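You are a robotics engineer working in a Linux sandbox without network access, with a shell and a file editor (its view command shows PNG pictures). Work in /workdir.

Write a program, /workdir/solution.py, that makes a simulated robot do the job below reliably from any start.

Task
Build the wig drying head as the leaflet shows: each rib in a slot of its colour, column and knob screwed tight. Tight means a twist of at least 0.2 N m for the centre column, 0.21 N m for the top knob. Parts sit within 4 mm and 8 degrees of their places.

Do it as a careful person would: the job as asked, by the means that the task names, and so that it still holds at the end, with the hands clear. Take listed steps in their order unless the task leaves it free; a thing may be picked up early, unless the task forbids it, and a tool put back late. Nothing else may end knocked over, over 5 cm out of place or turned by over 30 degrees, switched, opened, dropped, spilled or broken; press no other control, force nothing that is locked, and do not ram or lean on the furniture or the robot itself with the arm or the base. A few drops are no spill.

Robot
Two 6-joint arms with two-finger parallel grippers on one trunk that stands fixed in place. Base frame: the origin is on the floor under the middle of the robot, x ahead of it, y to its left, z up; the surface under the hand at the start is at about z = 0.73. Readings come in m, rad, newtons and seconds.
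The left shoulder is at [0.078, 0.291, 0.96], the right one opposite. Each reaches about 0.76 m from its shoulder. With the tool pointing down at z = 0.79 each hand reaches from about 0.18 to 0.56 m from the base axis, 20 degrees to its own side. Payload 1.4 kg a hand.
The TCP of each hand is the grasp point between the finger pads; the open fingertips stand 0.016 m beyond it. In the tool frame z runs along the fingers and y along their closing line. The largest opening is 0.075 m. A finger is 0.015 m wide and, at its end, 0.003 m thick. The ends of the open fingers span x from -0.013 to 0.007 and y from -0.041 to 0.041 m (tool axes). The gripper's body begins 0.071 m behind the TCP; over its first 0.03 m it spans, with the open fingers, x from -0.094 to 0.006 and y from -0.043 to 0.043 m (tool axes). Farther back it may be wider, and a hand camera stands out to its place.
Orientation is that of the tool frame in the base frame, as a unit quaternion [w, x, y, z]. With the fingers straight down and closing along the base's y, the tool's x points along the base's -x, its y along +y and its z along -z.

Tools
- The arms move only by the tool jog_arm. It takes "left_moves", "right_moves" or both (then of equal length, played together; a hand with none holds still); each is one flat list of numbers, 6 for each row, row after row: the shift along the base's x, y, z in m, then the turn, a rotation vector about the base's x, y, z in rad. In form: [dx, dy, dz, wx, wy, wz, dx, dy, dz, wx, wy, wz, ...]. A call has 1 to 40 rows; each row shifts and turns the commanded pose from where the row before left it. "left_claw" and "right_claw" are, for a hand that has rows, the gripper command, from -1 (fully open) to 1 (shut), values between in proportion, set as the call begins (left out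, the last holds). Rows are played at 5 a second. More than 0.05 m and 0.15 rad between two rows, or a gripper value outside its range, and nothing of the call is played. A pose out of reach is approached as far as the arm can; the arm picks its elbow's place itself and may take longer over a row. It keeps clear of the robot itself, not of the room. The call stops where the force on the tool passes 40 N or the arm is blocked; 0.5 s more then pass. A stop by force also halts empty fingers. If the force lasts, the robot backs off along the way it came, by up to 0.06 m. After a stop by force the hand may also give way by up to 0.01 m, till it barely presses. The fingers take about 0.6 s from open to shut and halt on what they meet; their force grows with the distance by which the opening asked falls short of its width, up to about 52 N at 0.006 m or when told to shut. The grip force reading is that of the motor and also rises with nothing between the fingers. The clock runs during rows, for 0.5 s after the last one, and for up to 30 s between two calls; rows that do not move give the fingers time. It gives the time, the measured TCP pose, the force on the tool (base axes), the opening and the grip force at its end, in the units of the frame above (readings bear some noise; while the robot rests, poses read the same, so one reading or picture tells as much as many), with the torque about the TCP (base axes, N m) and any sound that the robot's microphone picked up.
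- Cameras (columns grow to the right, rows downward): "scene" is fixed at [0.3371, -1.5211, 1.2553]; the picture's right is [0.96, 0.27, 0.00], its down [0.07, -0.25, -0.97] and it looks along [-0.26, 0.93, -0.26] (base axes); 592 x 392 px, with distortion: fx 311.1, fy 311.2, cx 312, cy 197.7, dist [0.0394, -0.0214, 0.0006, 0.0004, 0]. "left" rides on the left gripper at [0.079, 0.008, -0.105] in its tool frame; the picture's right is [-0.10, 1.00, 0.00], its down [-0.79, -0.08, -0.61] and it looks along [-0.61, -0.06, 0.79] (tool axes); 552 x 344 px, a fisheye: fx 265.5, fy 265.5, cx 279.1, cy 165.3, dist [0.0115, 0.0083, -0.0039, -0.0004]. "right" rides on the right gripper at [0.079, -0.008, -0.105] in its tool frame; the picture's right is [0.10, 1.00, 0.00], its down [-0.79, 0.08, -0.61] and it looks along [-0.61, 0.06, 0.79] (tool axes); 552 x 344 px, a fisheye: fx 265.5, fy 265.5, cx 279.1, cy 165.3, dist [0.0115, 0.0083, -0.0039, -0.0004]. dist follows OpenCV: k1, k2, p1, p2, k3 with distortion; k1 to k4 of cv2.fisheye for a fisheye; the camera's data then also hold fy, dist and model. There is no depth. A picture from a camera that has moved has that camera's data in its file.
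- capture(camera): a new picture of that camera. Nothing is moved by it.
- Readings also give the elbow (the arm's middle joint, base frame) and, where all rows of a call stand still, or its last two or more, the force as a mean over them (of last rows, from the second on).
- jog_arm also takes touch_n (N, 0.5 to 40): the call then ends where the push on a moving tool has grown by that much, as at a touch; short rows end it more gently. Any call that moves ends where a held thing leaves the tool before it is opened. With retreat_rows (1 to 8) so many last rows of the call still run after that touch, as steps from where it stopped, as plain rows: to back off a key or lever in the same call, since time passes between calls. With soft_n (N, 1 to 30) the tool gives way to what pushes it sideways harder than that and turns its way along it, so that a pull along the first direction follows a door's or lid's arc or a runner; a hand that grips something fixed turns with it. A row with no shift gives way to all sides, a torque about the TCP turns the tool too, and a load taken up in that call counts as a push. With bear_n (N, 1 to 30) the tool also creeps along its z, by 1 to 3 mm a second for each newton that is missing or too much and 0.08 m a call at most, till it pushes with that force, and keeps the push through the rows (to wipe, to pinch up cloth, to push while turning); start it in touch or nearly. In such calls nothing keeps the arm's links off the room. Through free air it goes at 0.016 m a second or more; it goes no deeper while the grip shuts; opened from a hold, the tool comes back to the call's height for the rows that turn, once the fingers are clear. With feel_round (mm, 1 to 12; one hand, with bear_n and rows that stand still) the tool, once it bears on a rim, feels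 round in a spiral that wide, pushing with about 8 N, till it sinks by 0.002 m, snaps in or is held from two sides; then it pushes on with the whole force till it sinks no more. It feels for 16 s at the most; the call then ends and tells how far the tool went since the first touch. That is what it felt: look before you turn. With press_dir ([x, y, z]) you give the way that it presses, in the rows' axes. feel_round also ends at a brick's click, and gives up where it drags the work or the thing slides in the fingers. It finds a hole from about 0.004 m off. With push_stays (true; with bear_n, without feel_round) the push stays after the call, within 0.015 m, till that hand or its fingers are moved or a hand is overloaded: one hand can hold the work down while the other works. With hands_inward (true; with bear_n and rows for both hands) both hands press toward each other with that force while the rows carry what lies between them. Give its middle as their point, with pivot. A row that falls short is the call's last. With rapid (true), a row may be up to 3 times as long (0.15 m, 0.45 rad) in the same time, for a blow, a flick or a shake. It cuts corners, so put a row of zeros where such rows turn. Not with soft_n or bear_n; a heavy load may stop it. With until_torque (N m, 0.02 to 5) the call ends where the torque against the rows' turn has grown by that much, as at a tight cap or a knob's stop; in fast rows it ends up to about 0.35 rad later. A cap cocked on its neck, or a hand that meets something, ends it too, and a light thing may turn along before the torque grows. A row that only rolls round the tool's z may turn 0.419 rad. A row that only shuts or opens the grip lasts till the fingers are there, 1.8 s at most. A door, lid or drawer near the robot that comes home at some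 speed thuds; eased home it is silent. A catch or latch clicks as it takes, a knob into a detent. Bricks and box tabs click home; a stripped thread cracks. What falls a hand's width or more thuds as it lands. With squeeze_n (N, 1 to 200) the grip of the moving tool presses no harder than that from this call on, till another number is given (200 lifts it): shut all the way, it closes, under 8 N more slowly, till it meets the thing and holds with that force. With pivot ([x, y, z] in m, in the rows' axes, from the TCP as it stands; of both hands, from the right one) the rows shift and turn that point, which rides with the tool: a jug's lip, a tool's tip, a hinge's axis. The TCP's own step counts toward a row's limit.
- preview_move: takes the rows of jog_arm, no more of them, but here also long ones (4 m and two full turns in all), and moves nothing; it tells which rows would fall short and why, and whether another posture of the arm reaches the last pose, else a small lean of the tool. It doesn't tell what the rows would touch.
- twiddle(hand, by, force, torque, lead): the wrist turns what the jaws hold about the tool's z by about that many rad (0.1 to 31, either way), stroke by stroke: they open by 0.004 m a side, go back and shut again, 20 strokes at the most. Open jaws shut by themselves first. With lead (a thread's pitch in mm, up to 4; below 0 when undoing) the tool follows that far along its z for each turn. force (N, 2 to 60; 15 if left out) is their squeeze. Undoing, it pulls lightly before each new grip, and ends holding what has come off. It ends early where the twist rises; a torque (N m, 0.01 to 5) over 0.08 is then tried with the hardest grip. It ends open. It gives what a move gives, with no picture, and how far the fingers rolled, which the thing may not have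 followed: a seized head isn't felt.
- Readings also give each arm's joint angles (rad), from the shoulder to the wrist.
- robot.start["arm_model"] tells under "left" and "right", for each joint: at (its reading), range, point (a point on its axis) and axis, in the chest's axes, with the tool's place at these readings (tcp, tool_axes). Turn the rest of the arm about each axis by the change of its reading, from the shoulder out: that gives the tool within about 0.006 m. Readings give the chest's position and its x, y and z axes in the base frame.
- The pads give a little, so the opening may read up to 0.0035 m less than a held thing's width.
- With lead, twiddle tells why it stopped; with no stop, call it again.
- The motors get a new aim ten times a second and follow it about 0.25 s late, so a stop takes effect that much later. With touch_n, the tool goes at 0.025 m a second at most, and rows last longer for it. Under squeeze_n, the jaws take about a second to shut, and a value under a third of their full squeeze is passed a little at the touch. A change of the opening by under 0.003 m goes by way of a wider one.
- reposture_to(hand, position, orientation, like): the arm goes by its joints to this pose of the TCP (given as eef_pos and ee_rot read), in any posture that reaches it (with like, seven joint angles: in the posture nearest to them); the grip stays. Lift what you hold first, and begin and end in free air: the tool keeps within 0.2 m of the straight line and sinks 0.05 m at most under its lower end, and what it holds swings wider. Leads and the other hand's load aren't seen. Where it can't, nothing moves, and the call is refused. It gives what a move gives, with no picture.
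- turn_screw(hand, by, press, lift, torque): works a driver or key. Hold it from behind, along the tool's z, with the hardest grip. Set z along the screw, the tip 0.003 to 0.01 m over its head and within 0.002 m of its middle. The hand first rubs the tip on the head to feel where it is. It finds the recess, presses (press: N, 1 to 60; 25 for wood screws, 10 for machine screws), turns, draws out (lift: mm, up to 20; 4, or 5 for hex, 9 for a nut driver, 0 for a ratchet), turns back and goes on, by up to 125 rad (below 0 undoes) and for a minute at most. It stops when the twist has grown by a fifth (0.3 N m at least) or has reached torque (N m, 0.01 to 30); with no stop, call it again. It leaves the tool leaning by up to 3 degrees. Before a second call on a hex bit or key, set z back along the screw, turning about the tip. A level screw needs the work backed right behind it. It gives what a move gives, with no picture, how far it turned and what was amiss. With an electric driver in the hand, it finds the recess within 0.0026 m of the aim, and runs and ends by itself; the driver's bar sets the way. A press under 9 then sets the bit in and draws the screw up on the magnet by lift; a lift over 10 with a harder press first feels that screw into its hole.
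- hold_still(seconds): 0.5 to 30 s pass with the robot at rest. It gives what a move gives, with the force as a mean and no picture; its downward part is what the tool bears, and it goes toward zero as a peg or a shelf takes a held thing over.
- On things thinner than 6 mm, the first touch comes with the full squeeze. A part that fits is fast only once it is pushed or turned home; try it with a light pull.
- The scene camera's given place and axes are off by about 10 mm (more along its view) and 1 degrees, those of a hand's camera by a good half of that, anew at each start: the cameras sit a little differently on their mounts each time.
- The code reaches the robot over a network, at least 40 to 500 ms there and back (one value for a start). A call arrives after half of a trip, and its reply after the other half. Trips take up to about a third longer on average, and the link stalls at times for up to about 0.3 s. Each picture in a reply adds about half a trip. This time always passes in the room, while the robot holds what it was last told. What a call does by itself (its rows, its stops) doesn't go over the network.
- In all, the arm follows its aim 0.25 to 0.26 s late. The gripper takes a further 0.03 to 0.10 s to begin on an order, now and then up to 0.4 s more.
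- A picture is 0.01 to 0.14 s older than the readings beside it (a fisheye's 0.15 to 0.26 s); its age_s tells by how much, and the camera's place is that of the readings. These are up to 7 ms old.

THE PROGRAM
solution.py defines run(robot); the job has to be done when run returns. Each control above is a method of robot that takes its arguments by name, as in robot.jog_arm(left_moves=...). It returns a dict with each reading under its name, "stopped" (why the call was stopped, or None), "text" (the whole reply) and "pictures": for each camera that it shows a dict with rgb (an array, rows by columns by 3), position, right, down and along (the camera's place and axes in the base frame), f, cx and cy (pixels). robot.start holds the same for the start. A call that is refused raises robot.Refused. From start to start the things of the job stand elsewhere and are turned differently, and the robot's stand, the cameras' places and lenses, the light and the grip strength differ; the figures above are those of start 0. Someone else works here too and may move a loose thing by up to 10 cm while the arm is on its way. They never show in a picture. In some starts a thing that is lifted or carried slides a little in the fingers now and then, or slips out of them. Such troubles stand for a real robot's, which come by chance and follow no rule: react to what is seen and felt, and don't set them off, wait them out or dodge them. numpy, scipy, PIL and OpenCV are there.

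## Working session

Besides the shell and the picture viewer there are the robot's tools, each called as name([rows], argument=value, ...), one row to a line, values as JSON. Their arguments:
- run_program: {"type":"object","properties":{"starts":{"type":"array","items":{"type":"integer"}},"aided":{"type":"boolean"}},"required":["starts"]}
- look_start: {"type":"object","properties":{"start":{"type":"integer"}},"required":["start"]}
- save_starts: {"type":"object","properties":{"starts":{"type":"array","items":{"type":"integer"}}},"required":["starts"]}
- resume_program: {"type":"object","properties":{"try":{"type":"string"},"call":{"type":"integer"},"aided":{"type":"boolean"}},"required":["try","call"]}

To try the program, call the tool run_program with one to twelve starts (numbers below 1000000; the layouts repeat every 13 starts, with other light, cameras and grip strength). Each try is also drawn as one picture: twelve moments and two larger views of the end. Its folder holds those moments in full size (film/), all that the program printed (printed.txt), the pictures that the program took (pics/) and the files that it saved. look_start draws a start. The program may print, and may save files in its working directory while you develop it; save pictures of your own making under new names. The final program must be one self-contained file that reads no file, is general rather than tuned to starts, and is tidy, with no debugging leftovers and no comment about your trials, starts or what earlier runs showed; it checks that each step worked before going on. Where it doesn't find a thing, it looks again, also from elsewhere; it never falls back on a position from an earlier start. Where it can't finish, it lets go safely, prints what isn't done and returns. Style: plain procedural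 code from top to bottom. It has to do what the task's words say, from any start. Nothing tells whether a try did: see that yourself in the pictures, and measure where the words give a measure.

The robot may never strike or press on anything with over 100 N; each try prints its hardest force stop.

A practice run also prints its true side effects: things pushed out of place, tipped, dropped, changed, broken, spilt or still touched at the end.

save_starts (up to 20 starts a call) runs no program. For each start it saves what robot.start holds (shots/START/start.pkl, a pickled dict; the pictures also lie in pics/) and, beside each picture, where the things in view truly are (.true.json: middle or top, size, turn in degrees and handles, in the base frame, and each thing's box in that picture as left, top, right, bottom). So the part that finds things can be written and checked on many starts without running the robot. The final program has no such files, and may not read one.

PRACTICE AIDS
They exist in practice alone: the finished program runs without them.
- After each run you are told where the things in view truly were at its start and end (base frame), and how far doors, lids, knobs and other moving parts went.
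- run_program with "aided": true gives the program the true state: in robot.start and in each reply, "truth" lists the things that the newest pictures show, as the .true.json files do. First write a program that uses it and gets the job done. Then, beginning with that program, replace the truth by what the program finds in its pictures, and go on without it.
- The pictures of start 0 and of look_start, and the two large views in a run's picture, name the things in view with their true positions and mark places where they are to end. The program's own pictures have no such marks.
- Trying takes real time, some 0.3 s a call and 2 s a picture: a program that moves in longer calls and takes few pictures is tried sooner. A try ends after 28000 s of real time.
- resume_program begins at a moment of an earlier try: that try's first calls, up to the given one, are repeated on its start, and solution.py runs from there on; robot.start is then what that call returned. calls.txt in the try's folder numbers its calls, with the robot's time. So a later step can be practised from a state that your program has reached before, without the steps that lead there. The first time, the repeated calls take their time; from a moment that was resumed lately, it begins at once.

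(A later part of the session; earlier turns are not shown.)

```bash
cd /workdir; wc -l src/*.py; cat src/a_base.py
```

```text
  389 src/a_base.py
  335 src/b_vision.py
  189 src/c_find.py
  332 src/d_motion.py
   81 src/e_search.py
  488 src/f_handle.py
   29 src/g_run.py
 1843 total
"""Builds the wig drying head: dish, sleeve, hub, column, eight ribs, crown and knob.

Every hand-camera picture is matched against outline models of the parts and the fingers. One
Kalman filter keeps the poses of the parts, the way they sit in the fingers and the errors of
the arms and camera mounts. Moves are planned in joint space around all that the filter knows.
"""
from collections import namedtuple
from contextlib import contextmanager, suppress
from functools import lru_cache

import cv2
import numpy as np
from numpy.linalg import inv, norm
from scipy.spatial import ConvexHull, cKDTree
from scipy.spatial.transform import Rotation

MM = 1e-3
HANDS = ("left", "right")
OTHER = {"left": "right", "right": "left"}
UP = np.array([0., 0., 1.])
TABLE = 0.73
OPEN = 0.075

S = {}  # the state of the run; wake() fills it


# ---------------------------------------------------------------- poses

def unit(v):
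    return v / (norm(v, axis=-1, keepdims=True) + 1e-12)


def rot(v):
    return cv2.Rodrigues(np.array(v, float))[0]


def cross(a, b):
    return a[..., [1, 2, 0]] * b[..., [2, 0, 1]] - a[..., [2, 0, 1]] * b[..., [1, 2, 0]]


def frame(p=(0, 0, 0), R=np.eye(3)):
    T = np.eye(4)
    T[:3, :3], T[:3, 3] = R, p
    return T


def level(x=0, y=0, z=0, yaw=0):
    """A level frame, turned by yaw degrees."""
    return frame([x, y, z], rot(UP * np.radians(yaw)))


def yaw_of(T):
    return np.degrees(np.arctan2(T[1, 0], T[0, 0]))


def pointing(p, heading, pitch):
    """A tool pose: fingers down, then pitched up by so many degrees toward the heading."""
    return level(*p, heading) @ frame(R=rot([0, -np.radians(pitch), 0]) @ np.diag([-1., 1, -1]))


def put(T, P):
    """Points P under one pose or under a stack of poses."""
    if T.ndim == 2:
        return np.asarray(P) @ T[:3, :3].T + T[:3, 3]
    return np.asarray(P) @ T[:, :3, :3].transpose(0, 2, 1) + T[:, None, :3, 3]


def shifted(T, step):
    T = T.copy()
    T[..., :3, 3] += step
    return T


def turned(T, turn, about):
    R = rot(turn)
    return frame(about - R @ about, R) @ T


def gap(A, B):
    """Shift and rotation vector, in base axes, that lead from pose A to pose B."""
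    R = B[..., :3, :3] @ np.swapaxes(A[..., :3, :3], -1, -2)
    return np.concatenate([B[..., :3, 3] - A[..., :3, 3], Rotation.from_matrix(R).as_rotvec()], -1)


def nearest_rotation(M):
    u, _, v = np.linalg.svd(M)
    return u @ v


# ---------------------------------------------------------------- shapes (sizes in mm)
# A shape is a list of pieces. A piece may have edges to be matched in pictures (point, direction,
# normals and widths of the two faces that meet there) and a solid that hides things and is avoided.

def line(a, b, n1, n2, w1=.01, w2=.01):
    a, b = np.array(a, float), np.array(b, float)
    n = max(1, round(norm(b - a) / .003))
    return np.c_[a + (b - a) * ((np.arange(n) + .5) / n)[:, None],
                 np.tile(np.r_[unit(b - a), n1, n2, w1, w2], (n, 1))]


def marks(colour, lines):
    """Lines that always show: (from, to, direction that leads away from the colour)."""
    edges = [line(np.multiply(a, MM), np.multiply(b, MM), n, n) for a, b, n in lines]
    return dict(colour=colour, edges=np.vstack(edges), walls=[])


def hull(points):
    P = np.array(points) * MM
    middle = (P.min(0) + P.max(0)) / 2
    return dict(planes=np.unique(ConvexHull(P).equations.round(6), axis=0), corners=P, middle=middle,
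                radius=norm(P - middle, axis=1).max() * 1.03)


def solid(colour, profile, half=None, mute=()):
    """A counter-clockwise (x, z) profile, spun round z or, with half, drawn out along y.

    Corners (spun) or sides (drawn out) listed in mute are not looked for in pictures."""
    o = np.array(profile, float)
    low = o.min(0) - 40
    grid = np.ones((np.ptp(o, axis=0) * 4 + 321).astype(int)[::-1], np.uint8)
    cv2.fillPoly(grid, [np.round((o - low) * 4).astype(np.int32)], 0)
    if half is None:
        ring = np.arange(16) * np.pi / 8
        piece = hull([(x * np.cos(a), x * np.sin(a), z) for x, z in o for a in ring])
        piece["planes"][:, 3] -= .02 * o[:, 0].max() * MM
    else:
        piece = hull([(x, y, z) for x, z in o for y in (-half, half)])
    o = o * MM
    side = np.roll(o, -1, 0) - o
    length, out = norm(side, axis=1), unit(side)[:, ::-1] * [1, -1]
    edges, walls = [np.zeros((0, 14))], []
    for i in set(range(len(o))) - set(mute):
        corner = out[i - 1, 0] * out[i, 1] - out[i - 1, 1] * out[i, 0]
        if half is None:
            n = int(np.clip(o[i, 0] * 2500, 16, 110))
            c, s = np.cos(np.arange(n) * 2 * np.pi / n), np.sin(np.arange(n) * 2 * np.pi / n)
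            p, n1, n2 = (np.c_[v[0] * c, v[0] * s, np.full(n, v[1])] for v in (o[i], out[i - 1], out[i]))
            if o[i, 0] > 0 and corner > .05:
                edges.append(np.c_[p, -s, c, 0 * c, n1, n2, np.tile(length[[i - 1, i]], (n, 1))])
            if out[i, 0] > .95:
                walls.append((o[i], o[i] + side[i]))
        else:
            p, step, n1, n2 = (np.array([v[0], 0, v[1]]) for v in (o[i], side[i], out[i - 1], out[i]))
            y = np.array([0, half * MM, 0])
            edges += [line(p + s * y, p + step + s * y, n2, [0, s, 0], 2 * half * MM) for s in (-1, 1)]
            if corner > .7:
                edges.append(line(p - y, p + y, n1, n2, length[i - 1], length[i]))
    piece.update(colour=colour, edges=np.vstack(edges), walls=walls, half=half, low=low * MM,
                 grid=cv2.distanceTransform(grid, cv2.DIST_L2, 5) * MM / 4)
    return piece


def distance(piece, P):
    """How far points, given in the piece's own axes, lie outside its solid."""
    across = np.hypot(P[..., 0], P[..., 1]) if piece["half"] is None else P[..., 0]
    at = (np.stack([across, P[..., 2]], -1) - piece["low"]) * 4 / MM
    cell = np.clip(at, 0, np.array(piece["grid"].shape[::-1]) - 1)
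    i = (cell + .5).astype(int)
    d = piece["grid"][i[..., 1], i[..., 0]] + norm(at - cell, axis=-1) * MM / 4
    if piece["half"] is None:
        return d
    return np.hypot(d, np.maximum(np.abs(P[..., 1]) - piece["half"] * MM, 0))


def stud(base, top):
    return solid("any", [(0, base), (4, base), (4, top - 1.2), (3, top), (0, top)], mute=(1, 3))


SLOT_COLOURS = ["yellow", "purple", "pink", "purple"] * 2  # every 45 degrees from the hub's x
BULGE = {"yellow": -10, "purple": 0, "pink": 10}
RIB_PROFILE = np.array([  # x, z and the share of the bulge that adds to x
    (-11.3, 0, 0), (11.3, 0, 0), (13, 1.8, 0), (13, 11.8, 0), (19.5, 11.8, 0), (19.7, 15.5, 0), (20.6, 21, .83),
    (27.9, 30, .96), (32.3, 39.7, 1), (34.4, 49.8, 1), (34.7, 59.6, .96), (33.3, 70.1, .95), (29.6, 81.7, .88),
    (23.9, 91.5, .82), (15.8, 100.8, .71), (6.8, 107.9, .6), (-3, 113.3, .46), (-13.2, 117.7, .22), (-23, 121, 0),
    (-24, 129, 0), (-31.8, 129, 0), (-31.8, 111.7, 0), (-28.8, 106.7, 0), (-20, 103.1, .2), (-10, 98.8, .43),
    (-.9, 93.8, .62), (7, 87.2, .72), (13.5, 78, .85), (17.5, 67.9, .92), (19, 57.4, .97), (17.9, 47.1, 1),
    (13.6, 37.2, .96), (7.2, 30.7, .75), (-4, 22.2, .12), (-9.6, 21.3, 0), (-18.2, 16.2, 0), (-18.2, 11.8, 0),
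    (-13, 11.8, 0), (-13, 1.8, 0)])
RIB_SPANS = [(9, 30), (11, 28), (13, 26), (15, 24), (17, 23), (19, 22)]  # pairs of corners across the band
SLOT_RADIUS = .0491


def rib_profile(colour):
    profile = RIB_PROFILE[:, :2] + np.outer(RIB_PROFILE[:, 2], [BULGE[colour], 0])
    profile[6:8, 0] = profile[6:8, 0].clip(min=19)  # the shoulder stands out beyond a narrow band
    return profile


def make_shapes():
    hub = [solid("white", [(0, 0), (71, 0), (71, 12), (17.8, 12), (17.8, 25.7), (0, 25.7)], mute=(1,))]
    for k, colour in enumerate(SLOT_COLOURS):
        R = level(yaw=45 * k)[:3, :3]
        strips = [l for s in (-1, 1) for l in (((38, 9 * s, 12), (62, 9 * s, 12), (0, s, 0)),
                                               ((38, 4 * s, 12), (38, 9 * s, 12), (-1, 0, 0)),
                                               ((62, 4 * s, 12), (62, 9 * s, 12), (1, 0, 0)))]
        hub.append(marks(colour, [[R @ v for v in l] for l in strips]))
    shapes = {
        "foot": [solid("black", [(0, 0), (71.9, 0), (71.9, 9.7), (50, 15.8), (0, 15.8)], mute=(3,)),
                 solid("any", [(0, 16), (8.3, 16), (8.3, 98.3), (0, 98.3)], mute=range(4)), stud(98, 112)],
        "post": [solid("any", [(-4.5, 16), (4.5, 16), (4.5, 98.3), (-4.5, 98.3)], 7, mute=(0,))],
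        "dish": [solid("teal", [(8.8, 0), (70, 0), (79.7, 16), (77.5, 16), (68, 3), (16.5, 3), (16.5, 17.7),
                                (8.8, 17.7)], mute=(0, 3, 5))],
        "sleeve": [solid("white", [(8.8, 0), (16, 0), (16, 40), (8.8, 40)], mute=(0,))],
        "hub": hub,
        "column": [solid("black", [(0, 0), (12.35, 0), (12.35, 103.8), (0, 103.8)]), stud(104, 122)],
        "crown": [solid("white", [(4.4, 7), (31, 7), (31, 0), (33.8, 0), (33.8, 7.6), (29, 12.8), (4.4, 12.8)],
                        mute=(0, 2))],
        "knob": [solid("teal", [(0, 0), (15, 0), (15, 18), (0, 18)])],
        "holder": [solid("wood", [(-45, 0), (45, 0), (45, 17.7), (-45, 17.7)], 89.8)]}
    for colour in BULGE:
        shapes[colour] = [solid(colour, rib_profile(colour), 2.5)]
    return shapes


@lru_cache(None)
def gripper_shape(opening):
    """Finger edges as the hand's own camera sees them, then the solids of the gripper."""
    lines = []
    solids = [hull([(x, y, z) for x in (-94, 10) for y in (-48, 48) for z in (-160, -72)])]
    for s, outer in ((1, [(6.9, 24.2, -46.1), (8.7, 6.2, -9.2), (9.6, 1.6, 13.3)]),
                     (-1, [(9.8, 19.3, -45), (8.9, 6.6, -12.4), (8.7, 1.9, 15.2)])):
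        def side(points):
            return np.array(points, float) * [1, s, 1] + [0, s * opening / MM / 2, 0]
        o, i = side(outer + [(7, 0, 16)]), side([(-3.6, 0, 16), (-19, 0, -2.7), (-38, 0, -33)])
        lines += [(o[0], o[1], [0, s, 0]), (o[1], o[2], [0, s, 0]), (o[2], o[3], [0, 0, 1])]
        if opening > .04:
            lines += [(i[0], i[1], [0, -s, 0]), (i[1], i[2], [0, -s, 0])]
        waist = [(9.5, 0, -12), (9.5, 8, -12), (-26, 0, -12), (-20, 8, -12)]
        solids += [hull(side(waist + [(x, y, 16.5) for x in (-4.5, 9.5) for y in (0, 2.5)])),
                   hull(side(waist + [(9, 0, -72), (9, 27, -45), (9, 28, -72), (-64, 0, -72), (-45, 20, -45),
                                      (-64, 20, -72)])),
                   hull(side([(x, y, z) for x in (-64, 9) for y in (-25 if s > 0 else 0, 28) for z in (-85, -65)]))]
    return [marks("black", lines)], solids


# ---------------------------------------------------------------- arms

JOINTS = [0, 1, 3, 4, 5, 6]  # the readings that belong to real joints
SLACK = np.array([5, 13, 12, 9, 7, 7]) * 1e-3  # rad by which friction holds a joint back
SPRING = np.array([80, 80, 80, 20, 10, 10])  # N m a rad


def chain(hand, Q):
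    """For rows of joint angles: the tool poses, and the place and direction of each joint's axis."""
    arm = S["arm"][hand]
    T = np.tile(arm["chest"], (len(Q), 1, 1))
    points, axes = [], []
    for k, (axis, point) in enumerate(zip(arm["axes"], arm["points"])):
        points.append(T[:, :3, :3] @ point + T[:, :3, 3])
        axes.append(T[:, :3, :3] @ axis)
        angle = (Q[:, k] - arm["zero"][k])[:, None, None]
        T = T @ (np.eye(4) + np.sin(angle) * arm["screws"][k] + (1 - np.cos(angle)) * arm["squares"][k])
    return T @ arm["flange"], np.stack(points, 1), np.stack(axes, 1)


def jacobian(T, points, axes):
    return np.concatenate([cross(axes, T[:, None, :3, 3] - points), axes], 2).transpose(0, 2, 1)


def tool_poses(hand, Q):
    """Where the tool truly is when the joints read Q."""
    return chain(hand, np.atleast_2d(Q) + S["arm"][hand]["bias"])[0] @ S["tool"][hand]["place"]


def joints_for(hand, poses):
    """Readings that bring the tool to true poses, and the room (rad) left to the joints' ends."""
    arm = S["arm"][hand]
    goal = np.reshape(poses, (-1, 4, 4)) @ inv(S["tool"][hand]["place"])
    wrist = put(goal, [[-.043, 0, -.18]])[:, 0] - arm["base"]
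    bearing = np.arctan2(wrist[:, 1], wrist[:, 0])
    back = goal[:, :3, 0] - goal[:, :3, 2]
    roll = np.arctan2(-back[:, 1], -back[:, 0]) - bearing
    Q = np.tile([0, .4, 1.8, .6, 1.57, 0], (len(goal), 1))
    Q[:, 0], Q[:, 5] = -bearing, np.clip((roll + np.pi) % (2 * np.pi) - np.pi, -2, 2)
    weight = np.array([1, 1, 1, .25, .25, .25])
    error = np.ones(len(goal))
    for _ in range(30):
        busy = error > 2e-5
        if not busy.any():
            break
        T, points, axes = chain(hand, Q[busy])
        miss = gap(T, goal[busy]) * weight
        J = jacobian(T, points, axes) * weight[:, None]
        step = (J.transpose(0, 2, 1) @ np.linalg.solve(J @ J.transpose(0, 2, 1) + 5e-5 * np.eye(6), miss[..., None]))[..., 0]
        step /= np.maximum(1, np.abs(step).max(1, keepdims=True) / .4)
        Q[busy] = np.clip(Q[busy] + step, arm["low"] - .1, arm["high"] + .1)
        error[busy] = norm(miss, axis=1)
    Q -= arm["bias"]
    room = np.minimum(Q - arm["low"], arm["high"] - Q)
    room[:, 2] = np.minimum(room[:, 2], Q[:, 2] - .5)  # an arm near full stretch has no room either
    return Q, np.where(error < 2e-4, room.min(1), -1)


# ---------------------------------------------------------------- the filter
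# A node has a place in its parent's axes and six numbers of the filter's state: a shift and a turn
# in its own axes. The root of each hand is its arm, whose six numbers are errors of the readings.

def doubt(node, shift, turn, add=False):
    """Sets, or adds to, how unsure a node's place is (mm and degrees, in its own axes)."""
    at = node["at"]
    if not add:
        S["P"][at, :] = S["P"][:, at] = 0
    S["P"][at, at] += np.diag(np.r_[np.ones(3) * shift * MM, np.radians(np.ones(3) * turn)] ** 2)


def new_node(parent, place, shift=0, turn=0, **more):
    n = len(S["P"])
    S["P"], S["x"] = np.pad(S["P"], (0, 6)), np.zeros(n + 6)
    node = dict(parent=parent, place=place, at=slice(n, n + 6), **more)
    S["nodes"].append(node)
    doubt(node, shift, turn)
    return node


def attach(node, parent, place, shift, turn, play=None):
    """Gives a node a new parent; play is how far it may be found to have moved there later."""
    node.update(parent=parent, place=place, play=play or ([5, 5, 0], [0, 0, 3]))
    doubt(node, shift, turn)


def arm_state(arm):
    q = arm["q"] + arm["bias"] + S["x"][arm["at"]]
    if not np.array_equal(q, arm.get("solved")):
        T, points, axes = (v[0] for v in chain(arm["hand"], q[None]))
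        arm.update(solved=q, state=(T, np.c_[cross(points, axes), axes].T))
    return arm["state"]


def pose(node):
    if "bias" in node:
        return arm_state(node)[0]
    x = S["x"][node["at"]]
    T = node["place"] @ frame(x[:3], rot(x[3:])) if x.any() else node["place"]
    return pose(node["parent"]) @ T if node["parent"] else T


def twist_of(node):
    """How the filter's state moves a node: the velocity at the origin, then the rate of turn."""
    twist = twist_of(node["parent"]) if node["parent"] else np.zeros((6, len(S["x"])))
    own = twist[:, node["at"]]
    if "bias" in node:
        own[:] = arm_state(node)[1]
    else:
        T = pose(node)
        own[:3, :3] = own[3:, 3:] = T[:3, :3]
        own[:3, 3:] = cross(T[:3, 3], T[:3, :3].T).T
    return twist


def rides_on(node, carrier):
    return node is carrier or (node["parent"] is not None and rides_on(node["parent"], carrier))


def told_pose(reply, hand):
    w, x, y, z = reply[hand + "_ee_rot"]
    return frame(reply[hand + "_eef_pos"], Rotation.from_quat([x, y, z, w]).as_matrix())


def wake(robot):
    start = robot.start
    S.clear()
    S.update(robot=robot, reply=start, shapes=make_shapes(), P=np.zeros((0, 0)), nodes=[], things=[],
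             arm={}, tool={}, camera={}, lens={}, table_colour={}, missing=[], held=dict.fromkeys(HANDS),
             dice=np.random.default_rng(0))
    S["table"] = new_node(None, level(z=TABLE), [0, 0, 1], 0)
    chest = frame(start["chest position"], nearest_rotation(np.array(start["chest axes"]).T))
    for hand in HANDS:
        model = start["arm_model"][hand]
        axes, points, limits = (np.array(model[key])[JOINTS] for key in ("axis", "point", "range"))
        screws = np.zeros((6, 4, 4))
        screws[:, :3, :3] = cross(np.eye(3), unit(axes)[:, None])
        screws[:, :3, 3] = cross(points, unit(axes))
        q = np.array(start[hand + "_joint angles"])[JOINTS]
        arm = S["arm"][hand] = new_node(
            None, None, hand=hand, chest=chest, axes=unit(axes), points=points, screws=screws,
            squares=screws @ screws, zero=np.array(model["at"])[JOINTS], low=limits[:, 0], high=limits[:, 1],
            flange=frame(model["tcp"], nearest_rotation(np.array(model["tool_axes"]).T)),
            base=put(chest, points[0]), bias=np.zeros(6), q=q, aim=q, goal=q, lead=np.zeros(6), trim=np.zeros(6),
            opening=round(start[hand + "_opening"], 4))
        J = jacobian(*chain(hand, q[None]))[0, :3]
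        S["P"][arm["at"], arm["at"]] = inv(np.eye(6) / .035 ** 2 + J.T @ J / .008 ** 2)
        tool = S["tool"][hand] = new_node(arm, np.eye(4), 3, [1, 1, 1.5], name="fingers")
        picture = start["pictures"][hand]
        eye = frame(picture["position"], nearest_rotation(np.array([picture[k] for k in ("right", "down", "along")]).T))
        S["camera"][hand] = new_node(tool, inv(told_pose(start, hand)) @ eye, 5, .5)
        S["lens"][hand] = dict(hand=hand, f=np.array([picture["f"], picture["fy"]]), k=picture["dist"],
                               centre=np.array([picture["cx"], picture["cy"]]),
                               size=np.array(picture["rgb"].shape[1::-1]))
```

```bash
cd /workdir; cat src/b_vision.py
```

```text
# ---------------------------------------------------------------- pictures

# log(red / green) and log(blue / green) against the table's colour, and their spread
CHROMA = {"teal": (-.85, .2, .4), "purple": (.22, .68, .24), "pink": (.62, .53, .24), "yellow": (.1, -.7, .3),
          "wood": (.18, -.19, .12), "white": (-.05, .15, .13), "black": (-.07, .19, .2)}


def blind_view(hand):
    """A hand camera's view as the filter expects it, without a picture."""
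    return dict(S["lens"][hand], eye=pose(S["camera"][hand]))


def view_of(hand, picture):
    soft = cv2.GaussianBlur((picture["rgb"].astype(np.float32) / 255) ** 2.2, (0, 0), .6)
    view = dict(blind_view(hand), light=soft)
    if hand not in S["table_colour"]:
        spots = np.array([(x, y, TABLE) for x in np.arange(.3, .62, .01) for y in np.arange(-.15, .3, .01)])
        spots = spots[shows(view, spots, obstacles_to_sight())]
        S["table_colour"][hand] = np.median(sample(soft, project(view, spots)), 0) ** (1 / 2.2) + .01
    view["tint"] = np.log((soft ** (1 / 2.2) + .01) / S["table_colour"][hand])
    return view


def bend(view, angle):
    return np.polyval(list(view["k"][::-1]) + [1], angle * angle)


def project(view, P):
    X = (P - view["eye"][:3, 3]) @ view["eye"][:3, :3]
    r = np.hypot(X[..., 0], X[..., 1]) + 1e-12
    angle = np.arctan2(r, X[..., 2])
    return X[..., :2] * (angle * bend(view, np.minimum(angle, 1.3)) / r)[..., None] * view["f"] + view["centre"]


def rays(view, uv):
    m = (uv - view["centre"]) / view["f"]
    angle = bent = norm(m, axis=-1) + 1e-12
    for _ in range(6):
        angle = bent / bend(view, angle)
    return np.c_[m * (np.sin(angle) / bent)[:, None], np.cos(angle)] @ view["eye"][:3, :3].T



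def in_picture(view, uv):
    return ((uv > 3) & (uv < view["size"] - 4)).all(-1) & (norm((uv - view["centre"]) / view["f"], axis=-1) < 1.08)


def sample(image, uv):
    n = uv.size // 2
    m = np.zeros((n // 500 + 1, 500, 2), np.float32)
    m.reshape(-1, 2)[:n] = uv.reshape(-1, 2)
    values = cv2.remap(image, m, None, cv2.INTER_LINEAR, borderMode=cv2.BORDER_REPLICATE)
    return values.reshape((-1,) + image.shape[2:])[:n].reshape(uv.shape[:-1] + image.shape[2:])


def likeness(view, colour):
    """How much each pixel looks like the colour, from 0 to 1."""
    if colour not in view:
        tint = view["tint"]
        bright = np.exp(tint.mean(2))
        red, blue = tint[..., 0] - tint[..., 1], tint[..., 2] - tint[..., 1]
        if colour == "any":
            like = np.ones_like(bright)
        elif colour == "table":
            like = np.exp(-np.hypot(red / .12, blue / .075) ** 4) * np.clip((bright - .25) / .15, 0, 1)
        else:
            off = np.hypot(red - CHROMA[colour][0], blue - CHROMA[colour][1]) / CHROMA[colour][2]
            lit = {"black": (.75 - bright) / .25, "white": (bright - .42) / .12}.get(colour, (bright - .08) / .12)
            like = np.exp(-(off / 1.5) ** 4) * np.clip(lit, 0, 1) * (1 - likeness(view, "table"))
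        view[colour] = like.astype(np.float32)
    return view[colour]


TRUNK = hull([(x, y, z) for x in (-60, 165) for y in (-430, 430) for z in (795, 850)])


def obstacles_to_sight(things=None):
    solids = [(np.eye(4), TRUNK)]
    for hand in HANDS:
        T = pose(S["tool"][hand])
        solids += [(T, p) for p in gripper_shape(S["arm"][hand]["opening"])[1]]
    for thing in S["things"] if things is None else things:
        solids += [(pose(thing), p) for p in thing["shape"] if "planes" in p]
    return solids


def shows(view, P, solids):
    """Which points lie in the picture with nothing in front of them."""
    eye = view["eye"][:3, 3]
    seen = in_picture(view, project(view, P))
    middles = np.array([put(T, piece["middle"]) for T, piece in solids]) - eye
    radii = np.array([piece["radius"] for _, piece in solids])
    ahead = np.clip(unit(P - eye) @ middles.T, 0, norm(P - eye, axis=1)[:, None])
    close = (middles ** 2).sum(1) - 2 * ahead * (unit(P - eye) @ middles.T) + ahead ** 2 < radii ** 2
    for (T, piece), near in zip(solids, close.T):
        k = np.flatnonzero(seen & near)
        if not len(k):
            continue
        back = inv(T)
        Q, e, planes = put(back, P[k]), put(back, eye), piece["planes"]
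        a, b = Q @ planes[:, :3].T + planes[:, 3], planes[:, :3] @ e + planes[:, 3]
        t = a / np.where(a == b, 1e-12, a - b)
        enter = np.maximum(np.where(b <= a, t, 0).max(1, initial=0), .002 / norm(e - Q, axis=1))
        leave = np.where(b > a, t, 1).min(1, initial=1)
        hit = enter < leave
        if hit.any() and "grid" in piece:
            steps = int(((leave - enter) * norm(e - Q, axis=1))[hit].max() / .002) + 2
            along = np.linspace(enter[hit], leave[hit], steps, axis=1)[..., None]
            hit[hit] = (distance(piece, Q[hit, None] + along * (e - Q[hit, None])) <= 0).any(1)
        seen[k[hit]] = False
    return seen


def in_sight(view, thing):
    """The share of a thing that nothing else hides."""
    others = [t for t in S["things"] if not rides_on(t, thing)]
    return shows(view, put(pose(thing), thing["shape"][0]["edges"][::4, :3]) + UP * MM, obstacles_to_sight(others)).mean()


def outline(view, node, shape, solids):
    """The points of a shape's edges that the view should show, with their normals in the picture."""
    T = pose(node)
    eye = put(inv(T), view["eye"][:3, 3])
    rows, colours = [], []
    for piece in (p for p in shape if "edges" in p):
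        edges = [piece["edges"]]
        for a, b in piece["walls"]:
            for s in (-1, 1):
                t = np.arctan2(eye[1], eye[0]) + s * np.arccos(min(1, a[0] / np.hypot(*eye[:2])))
                n = np.array([np.cos(t), np.sin(t), 0])
                edges.append(line(n * a[0] + UP * a[1], n * b[0] + UP * b[1], n, n))
        rows += edges
        colours += [piece["colour"]] * sum(map(len, edges))
    E = np.vstack(rows)
    P, n1, n2 = E[:, :3], E[:, 6:9], E[:, 9:12]
    far = norm(eye - P, axis=1)
    facing = np.c_[(n1 * (eye - P)).sum(1), (n2 * (eye - P)).sum(1)] / far[:, None]
    face_px = np.where(facing > 0, facing * E[:, 12:] / far[:, None] * view["f"][0], 99).min(1)
    plain = (n1 == n2).all(1)
    crease = (facing > 0).all(1) & ~plain
    weight = np.select([plain, crease, (facing > 0).any(1)], [1, .5 * (face_px > 3), np.where(face_px > 2.5, 1, .4)])
    uv = project(view, put(T, P))
    along = project(view, put(T, P + E[:, 3:6] * MM)) - uv
    outside = put(T, P + unit(n1 + n2) * .6 * MM)
    normal = unit(along)[:, ::-1] * [1, -1]
    normal *= np.sign(((project(view, outside) - uv) * normal).sum(1))[:, None]
    keep = (weight > 0) & (norm(along, axis=1) * far > .25 * MM * view["f"][0])
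    weight = weight * np.minimum(1, norm(along, axis=1) * 1.5)  # points that crowd together count less
    keep[keep] = shows(view, outside[keep], solids)
    return dict(node=node, P=P[keep], normal=normal[keep], weight=weight[keep], colour=np.array(colours)[keep],
                crease=crease[keep], rim=(~crease & (np.array(colours) == colours[0]))[keep])


def own_colour(view, edge, uv):
    """The likeness of pixels uv (one row for each edge point) to the colour of that point."""
    like = np.zeros(uv.shape[:-1])
    for colour in set(edge["colour"]):
        k = edge["colour"] == colour
        like[k] = sample(likeness(view, colour), uv[k])
    return like


def filling(view, edge, shifts):
    """For shifts of an outline in the picture: how much more its colours show inside it than outside."""
    k = np.flatnonzero(edge["rim"])[::1 + edge["rim"].sum() // 120]
    uv = project(view, put(pose(edge["node"]), edge["P"][k]))
    score = np.zeros(len(shifts))
    for depth in (-3.5, -1.2, 1.2, 3.5) if len(k) else ():
        at = (uv + depth * edge["normal"][k])[:, None] + shifts
        score -= np.sign(depth) * own_colour(view, dict(colour=edge["colour"][k]), at).mean(0) / 2
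    return score


def match_roughly(view, edge, reach):
    """Aims an outline's middle at the shift in the picture at which its colours fill it best."""
    steps = np.linspace(-reach, reach, 2 * int(np.clip(reach / 1.5, 1, 30)) + 1)
    shifts = np.stack(np.meshgrid(steps, steps), -1).reshape(-1, 2)
    score = filling(view, edge, shifts) * (1 - .15 * (shifts ** 2).sum(1) / reach ** 2)
    P = np.tile(edge["P"].sum(0) / max(len(edge["P"]), 1), (2, 1))
    return dict(node=edge["node"], P=P, normal=np.eye(2), weight=np.ones(2), good=1, score=score.max(),
                hit=project(view, put(pose(edge["node"]), P)) + shifts[np.argmax(score)])


def match(view, edge, reach):
    """Aims each point of an outline at the best step in colour along its normal."""
    uv, n = project(view, put(pose(edge["node"]), edge["P"])), edge["normal"]
    steps = np.arange(-reach - 1.5, reach + 1.6, .5)
    at = uv[:, None] + steps[:, None] * n[:, None]
    light = sum(sample(view["light"], at + k * n[:, None, ::-1] * [.7, -.7]) for k in (-1, 0, 1)) / 3
    jump = norm(light[:, 4:] - light[:, :-4], axis=-1)
    peak = (jump[:, 1:-1] >= jump[:, :-2]) & (jump[:, 1:-1] > jump[:, 2:])
    a, b = light[:, 5:-1], light[:, 1:-5]
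    contrast = (norm(a - b, axis=-1) / ((a + b).mean(-1) + .006)) ** 2
    inside, outside = (own_colour(view, edge, at[:, 3:-3] + side * n[:, None]) for side in (-1.8, 1.8))
    change = (inside - outside).clip(0) * ~edge["crease"][:, None]
    good = peak * contrast / (contrast + .058 - .05 * change) * (.1 + .6 * inside + .3 * change)
    i, k = np.arange(len(uv)), np.argmax(good * np.exp(-.5 * (steps[3:-3] / reach) ** 2), 1)
    before, top, after = jump[i, k], jump[i, k + 1], jump[i, k + 2]
    fine = .25 * (before - after) / np.minimum(before - 2 * top + after, -1e-6) * peak[i, k]
    edge["hit"], edge["good"] = uv + (steps[3:-3][k] + fine)[:, None] * n, good[i, k]


def sensitivity(view, edge):
    """An outline's pixels, and how the filter's state moves them along their normals."""
    P = put(pose(edge["node"]), edge["P"])
    uv = project(view, P)
    if "slope" not in edge:
        slope = ((project(view, P[:, None] + np.eye(3) * 1e-5) - uv[:, None]) * edge["normal"][:, None]).sum(2) / 1e-5
        edge.update(slope=np.c_[slope, cross(P, slope)], twist=twist_of(edge["node"]) - twist_of(S["camera"][view["hand"]]))
    return uv, edge["slope"], edge["twist"]


def solve(view, edges, spread, robust=True):
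    """One Gauss-Newton step of the filter's correction; gives the covariance after it."""
    H, g = np.zeros_like(S["P"]), np.zeros_like(S["x"])
    for edge in edges:
        uv, J, twist = sensitivity(view, edge)
        miss = edge["miss"] = ((uv - edge["hit"]) * edge["normal"]).sum(1)
        w = edge["weight"] * edge["good"] / (1 + robust * (miss / spread) ** 2) ** 2 / spread ** 2
        w /= 1 + edge["weight"].sum() / 60  # errors of the model are shared by neighbouring points
        weighed = J.T * w
        weighed -= np.outer(weighed.sum(1), w) / (w.sum() + 1 / .15 ** 2)  # blur may swell a whole outline
        H += twist.T @ (weighed @ J) @ twist
        g += twist.T @ (weighed @ miss)
    P = np.linalg.solve(np.eye(len(g)) + S["P"] @ H, S["P"])
    S["x"] = P @ (H @ S["x"] - g)
    view["eye"] = pose(S["camera"][view["hand"]])
    return P


def fit(view, nodes, widest=90, guess=0):
    """Fits the nodes' outlines to the view. Gives them, the filter's correction and its covariance."""
    hand = view["hand"]
    S["x"] = 0 * S["x"] + guess
    view["eye"] = pose(S["camera"][hand])

    def outlines():
        solids = obstacles_to_sight()
        load = [(np.eye(4), TRUNK)] + [(pose(t), t["shape"][0]) for t in S["things"] if t is S["held"][hand]]
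        found = [outline(view, n, n["shape"], solids) if "shape" in n else
                 outline(view, n, gripper_shape(S["arm"][hand]["opening"])[0], load) for n in nodes]
        return [e for e in found if e["weight"].sum() > 6]

    def unsure(edge):
        _, J, twist = sensitivity(view, edge)
        return np.sqrt(((J @ (twist @ P @ twist.T)) * J).sum(1).mean())

    edges, rough, P = outlines(), [], S["P"]
    for edge in sorted(edges, key=lambda e: ("shape" in e["node"], -e["weight"].sum())):
        if unsure(edge) > 2.2:
            middle = match_roughly(view, edge, min(3.5 * unsure(edge), widest))
            rough += [middle] * int(middle["score"] > .2)
            P = solve(view, rough, 1.5, robust=False)
    edges = outlines() if rough else edges
    wide = [10] * int(max(map(unsure, edges), default=0) > 3)
    for reach in wide + [6, 4, 2.5, 2]:
        if reach == 2.5:
            edges = outlines()
        for edge in edges:
            match(view, edge, reach)
        for _ in range(2):
            P = solve(view, edges, max(.6, .4 * reach - .3))
    for edge in edges:
        rim = edge["weight"] * edge["rim"] + 1e-9
        edge["support"] = np.average(np.minimum(edge["good"] * 2, 1) * (np.abs(edge["miss"]) < 1.2), weights=rim)
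    worth = sum(np.sum(e["weight"] * e["good"] * np.exp(-e["miss"] ** 2)) / np.sqrt(e["weight"].sum()) for e in edges)
    result = dict(edges=edges, x=S["x"], P=P, worth=worth, view=view)
    S["x"] = 0 * S["x"]
    view["eye"] = pose(S["camera"][hand])
    return result


def leak(view, edge):
    """How much of a thing's colour shows just outside its fitted outline, where there should be none."""
    heights = edge["hit"] @ edge["normal"].T
    outermost = edge["rim"] & (np.diag(heights) > heights.max(0) - 3)
    return own_colour(view, edge, edge["hit"] + 5 * edge["normal"])[outermost].sum() / max(outermost.sum(), 1)


def foresee(hand, nodes):
    """The filter's covariance as it would be after a look at the nodes."""
    view, solids = blind_view(hand), obstacles_to_sight()
    edges = [outline(view, node, node["shape"], solids) for node in nodes]
    for edge in edges:
        edge.update(hit=project(view, put(pose(edge["node"]), edge["P"])), good=.7)
    return solve(view, [e for e in edges if e["weight"].sum() > 6], .6)


def accept(result):
    """Takes a fit over into the nodes, and notes in them how well the view bore them out."""
    for node in S["nodes"]:
        x = result["x"][node["at"]]
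        if "bias" in node:
            node["bias"] = node["bias"] + x
        else:
            node["place"] = node["place"] @ frame(x[:3], rot(x[3:]))
    for edge in result["edges"]:
        edge["node"]["support"] = edge["support"]
    S["P"] = (result["P"] + result["P"].T) / 2
    result["view"]["eye"] = pose(S["camera"][result["view"]["hand"]])


def find_fingers(view):
    """Learns from the fingers how a hand's camera sits on its mount."""
    hand = view["hand"]
    guesses = np.zeros((5, len(S["x"])))
    guesses[:, S["camera"][hand]["at"].start + 2] = np.linspace(-.012, .012, 5)
    accept(max((fit(view, [S["tool"][hand]], guess=g) for g in guesses), key=lambda result: result["worth"]))


def believe(view, wide=False):
    """Corrects the filter by a view; where things fit badly, tries again with more doubt about them."""
    hand = view["hand"]
    for thing in S["things"]:
        thing["support"] = None
    result = fit(view, [S["tool"][hand]] + S["things"])
    poor = [e["node"] for e in result["edges"] if e["support"] < .55 and e["weight"].sum() > 25 and "shape" in e["node"]]
    if poor or wide:
        sure = S["P"].copy()
        doubt(S["tool"][hand], 3, .6, add=True)
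        for thing in S["things"] if wide else poor:
            doubt(thing, *thing["play"], add=True)
        again = fit(view, [S["tool"][hand]] + S["things"])
        if again["worth"] > result["worth"] + .8:
            result = again
        else:
            S["P"] = sure
    for edge in result["edges"]:
        edge["node"]["support"] = edge["support"]
    borne_out = [e["node"] for e in result["edges"] if e["support"] > .3]
    if len(borne_out) < len(result["edges"]):
        result = fit(view, borne_out)
    accept(result)
    return result["edges"]
```

```bash
cd /workdir; cat src/c_find.py
```

```text
# ---------------------------------------------------------------- finding the parts

LOOSE = ("foot", "dish", "hub", "holder", "holder", "column", "crown", "sleeve", "knob")
ANYWHERE = ((.45, .05), .5)  # the middle and radius of the area within the hands' reach


def named(name):
    return [thing for thing in S["things"] if thing["name"] == name]


def new_thing(name, parent, place, shift=0, turn=0):
    return new_node(parent, place, shift, turn, name=name, shape=S["shapes"][name], support=None, proof=[],
                    play=(1, 3), area=ANYWHERE)


def without(things, thing):
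    return [t for t in things if t is not thing]


def spot(view, name, centre, radius):
    """Places on the table where the view shows something of a part's colour and size, best first."""
    piece = S["shapes"][name][0]
    like = cv2.GaussianBlur(likeness(view, piece["colour"]), (0, 0), 1)
    corners = piece["corners"][ConvexHull(piece["corners"]).vertices]
    steps = np.arange(-radius, radius, max(.003, corners[:, 0].max() / 7))
    places = np.stack(np.meshgrid(steps, steps, 0), -1).reshape(-1, 3)
    places = places[norm(places, axis=1) < radius] + [centre[0], centre[1], TABLE]
    uv = project(view, places + UP * corners[:, 2].mean())
    near = norm(places - view["eye"][:3, 3], axis=1) < .6
    places = places[near & in_picture(view, uv) & (sample(cv2.dilate(like, np.ones((9, 9))), uv) > .6)]
    pixels = np.stack(np.meshgrid(*[np.arange(0, n, 4.) for n in view["size"]]), -1)
    free = shows(view, view["eye"][:3, 3] + .19 * rays(view, pixels.reshape(-1, 2)), obstacles_to_sight([]))
    free = cv2.erode(free.reshape(pixels.shape[:2]).astype(np.float32), np.ones((2, 2)))
    if name == "holder":
        free *= 1 - cv2.dilate(np.max([likeness(view, colour) for colour in BULGE], 0), np.ones((5, 5)))[::4, ::4]
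    ways = np.array([(np.cos(a), np.sin(a)) for a in np.arange(16) * np.pi / 8])

    def mean(image, at):
        weight = sample(free, at / 4)
        return (sample(image, at) * weight).sum(1) / (weight.sum(1) + 1)

    found = []
    for yaw in (range(0, 180, 12) if piece["half"] else [0]) if len(places) else ():
        uv = project(view, places[:, None] + put(level(yaw=yaw), corners))
        rim = np.take_along_axis(uv, np.argmax(uv @ ways.T, 1)[..., None], 1)
        rim = np.concatenate([rim, (rim + np.roll(rim, 1, 1)) / 2], 1)
        middle = uv.mean(1, keepdims=True)
        inner = np.concatenate([middle + (rim - middle) * share for share in (.45, .85)], 1)
        outer = rim + (rim - middle) * .1 + unit(rim - middle) * 4
        score = mean(like, inner) - 1.6 * mean(like, outer) - .6 * (1 - mean(likeness(view, "table"), outer))
        found += zip(score * np.minimum(1, sample(free, outer / 4).mean(1) / .6), places, [yaw] * len(places))
    best = []
    for score, place, yaw in sorted(found, key=lambda f: -f[0]):
        if score < .1 or len(best) == 3:
            break
        if all(norm(place - T[:3, 3]) > .05 for T in best):
            best.append(level(*place, yaw))
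    return best


def overlaps(thing):
    middle = put(pose(thing), thing["shape"][0]["corners"].mean(0))
    return any(distance(t["shape"][0], put(inv(pose(t)), middle * [1, 1, 0] + UP * (TABLE + .002))) < .012
               for t in S["things"] if t["parent"] is S["table"] and t is not thing)


def turn_hub(view, hub):
    """Turns the hub's model so that its marks lie on their colours."""
    spots = np.array([(r, y, 12) for r in (43, 50, 57) for y in (-6, 6)]) * MM

    def score(yaw):
        return sum(sample(likeness(view, colour), project(view, put(pose(hub) @ level(yaw=yaw + 45 * k), spots))).sum()
                   for k, colour in enumerate(SLOT_COLOURS))

    hub["place"] = hub["place"] @ level(yaw=max(range(0, 180, 2), key=score))


def claim(view, thing):
    """Puts a missing thing's model at the spotted place that the view bears out best, if any."""
    last_yaw, trials = yaw_of(pose(thing)), []
    S["things"].append(thing)
    for T in spot(view, thing["name"], *thing["area"]):
        T = T @ level(yaw=180 * round((last_yaw - yaw_of(T)) / 180) if thing["name"] == "holder" else last_yaw)
        attach(thing, S["table"], inv(pose(S["table"])) @ T, [60, 60, 0], [0, 0, 10])
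        if thing["name"] == "hub":
            turn_hub(view, thing)
        if not overlaps(thing) and in_sight(view, thing) > .6:
            result = fit(view, [thing], widest=15)
            trials += [(edge["support"] - leak(view, edge), thing["place"], result) for edge in result["edges"]]
    worth, thing["place"], result = max(trials, key=lambda trial: trial[0], default=(0, thing["place"], None))
    if worth > .45:
        accept(result)
        thing["proof"] = [view["eye"][:3, 3]]
        S["missing"] = without(S["missing"], thing)
    else:
        S["things"].pop()


def read_holder(view, holder):
    """Adds the ribs that stand in a holder, if the view tells their colours and the way they face."""
    readings = []
    for yaw in (0, 180):
        solids, ribs = obstacles_to_sight(), []
        slots = [level(0, y * MM, 6 * MM, yaw) @ level(-4 * MM) for y in (-67.5, -22.5, 22.5, 67.5)]
        for slot in sorted(slots, key=lambda T: norm((pose(holder) @ T - view["eye"])[:3, 3])):
            probe, scores = dict(parent=holder, place=slot, at=holder["at"]), []
            for colour in BULGE:
                edge = outline(view, probe, S["shapes"][colour], solids + [(pose(probe), S["shapes"][colour][0])])
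                scores.append((match_roughly(view, edge, 1.5)["score"] * min(1, edge["weight"].sum() / 40), colour))
            (second, _), (best, colour) = sorted(scores)[1:]
            ribs.append((best - max(second, 0), colour, slot))
            solids.append((pose(probe), S["shapes"][colour][0]))
        readings.append((sum(rib[0] for rib in ribs), ribs))
    (worse, _), (better, ribs) = sorted(readings, key=lambda r: r[0])
    if better > worse + .3 and min(rib[0] for rib in ribs) > .15:
        S["things"] += [new_thing(colour, holder, slot, .4, 1) for _, colour, slot in ribs]
        holder["read"] = True


def discover(view):
    """Adds the missing things that the view shows."""
    known, before = len(S["things"]), S["P"].copy()
    for thing in S["missing"]:
        claim(view, thing)
    for _ in range(2 * (len(S["things"]) > known)):  # once more all together, counting the view only once
        S["P"] = before.copy()
        for thing in S["things"][known:]:
            doubt(thing, [60, 60, 0], [0, 0, 10])
        accept(fit(view, S["things"], widest=6))
    for holder in named("holder"):
        if not holder.get("read") and (holder["support"] or 0) > .45:
            read_holder(view, holder)


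def lose(thing):
    """Takes a thing off the table's model, to be looked for: near its place, if that was known for sure."""
    sure = len(thing["proof"]) > 1
    thing["area"] = (pose(thing)[:2, 3], .14) if sure else ANYWHERE
    S["things"] = [t for t in S["things"] if t is not thing and (sure or not rides_on(t, thing))]
    S["missing"].append(thing)
    thing["read"] = sure and thing.get("read")


def look(hand):
    """Takes a picture, corrects the filter by it and keeps count of the things on the table."""
    view = view_of(hand, S["robot"].capture(camera=hand)["pictures"][hand])
    if S["tool"][hand].get("support") is None:
        find_fingers(view)
    standing = [t for t in S["things"] if t["parent"] is S["table"]]
    for thing in standing:
        doubt(thing, [.15, .15, 0], [0, 0, .1], add=True)
    view["edges"] = believe(view)
    eye = view["eye"][:3, 3]
    for thing in standing:
        family = [e for e in view["edges"] if rides_on(e["node"], thing)]
        if not family or norm(pose(thing)[:3, 3] - eye) > .55:
            continue
        new = len(thing["proof"]) < 2
        worth = np.average([e["support"] for e in family], weights=[e["weight"].sum() for e in family])
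        worth -= new * leak(view, family[0])
        clear = in_sight(view, thing) > .6
        if worth > .5 and new and clear and norm(eye - thing["proof"][0]) > .06:
            thing["proof"].append(eye)
        elif worth < (.45 if new else .25) and clear:
            lose(thing)
    discover(view)
    return view


def read_post(views):
    """Finds how the foot's flat post is turned, from views that the filter has already taken in."""
    foot, post = named("foot")[0], S["shapes"]["post"]

    def score(yaw):
        probe, total = dict(parent=foot, place=level(yaw=yaw), at=foot["at"]), 0
        for view in views:
            edge = outline(view, probe, post, view["solids"])
            match(view, edge, 2.5)
            miss = ((project(view, put(pose(probe), edge["P"])) - edge["hit"]) * edge["normal"]).sum(1)
            worth = edge["weight"] * edge["good"]
            total += max(np.sum(worth * np.exp(-((miss - shift * edge["normal"] @ edge["normal"][0]) / .5) ** 2))
                         for shift in np.arange(-1, 1.1, .25)) / edge["weight"].sum() ** .5 if len(miss) else 0
        return total

    foot["place"] = foot["place"] @ level(yaw=max(range(0, 180, 3), key=score))
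    doubt(foot, [1, 1, 0], [0, 0, 2.5])
    foot["shape"] = [foot["shape"][0], post[0], foot["shape"][2]]
```

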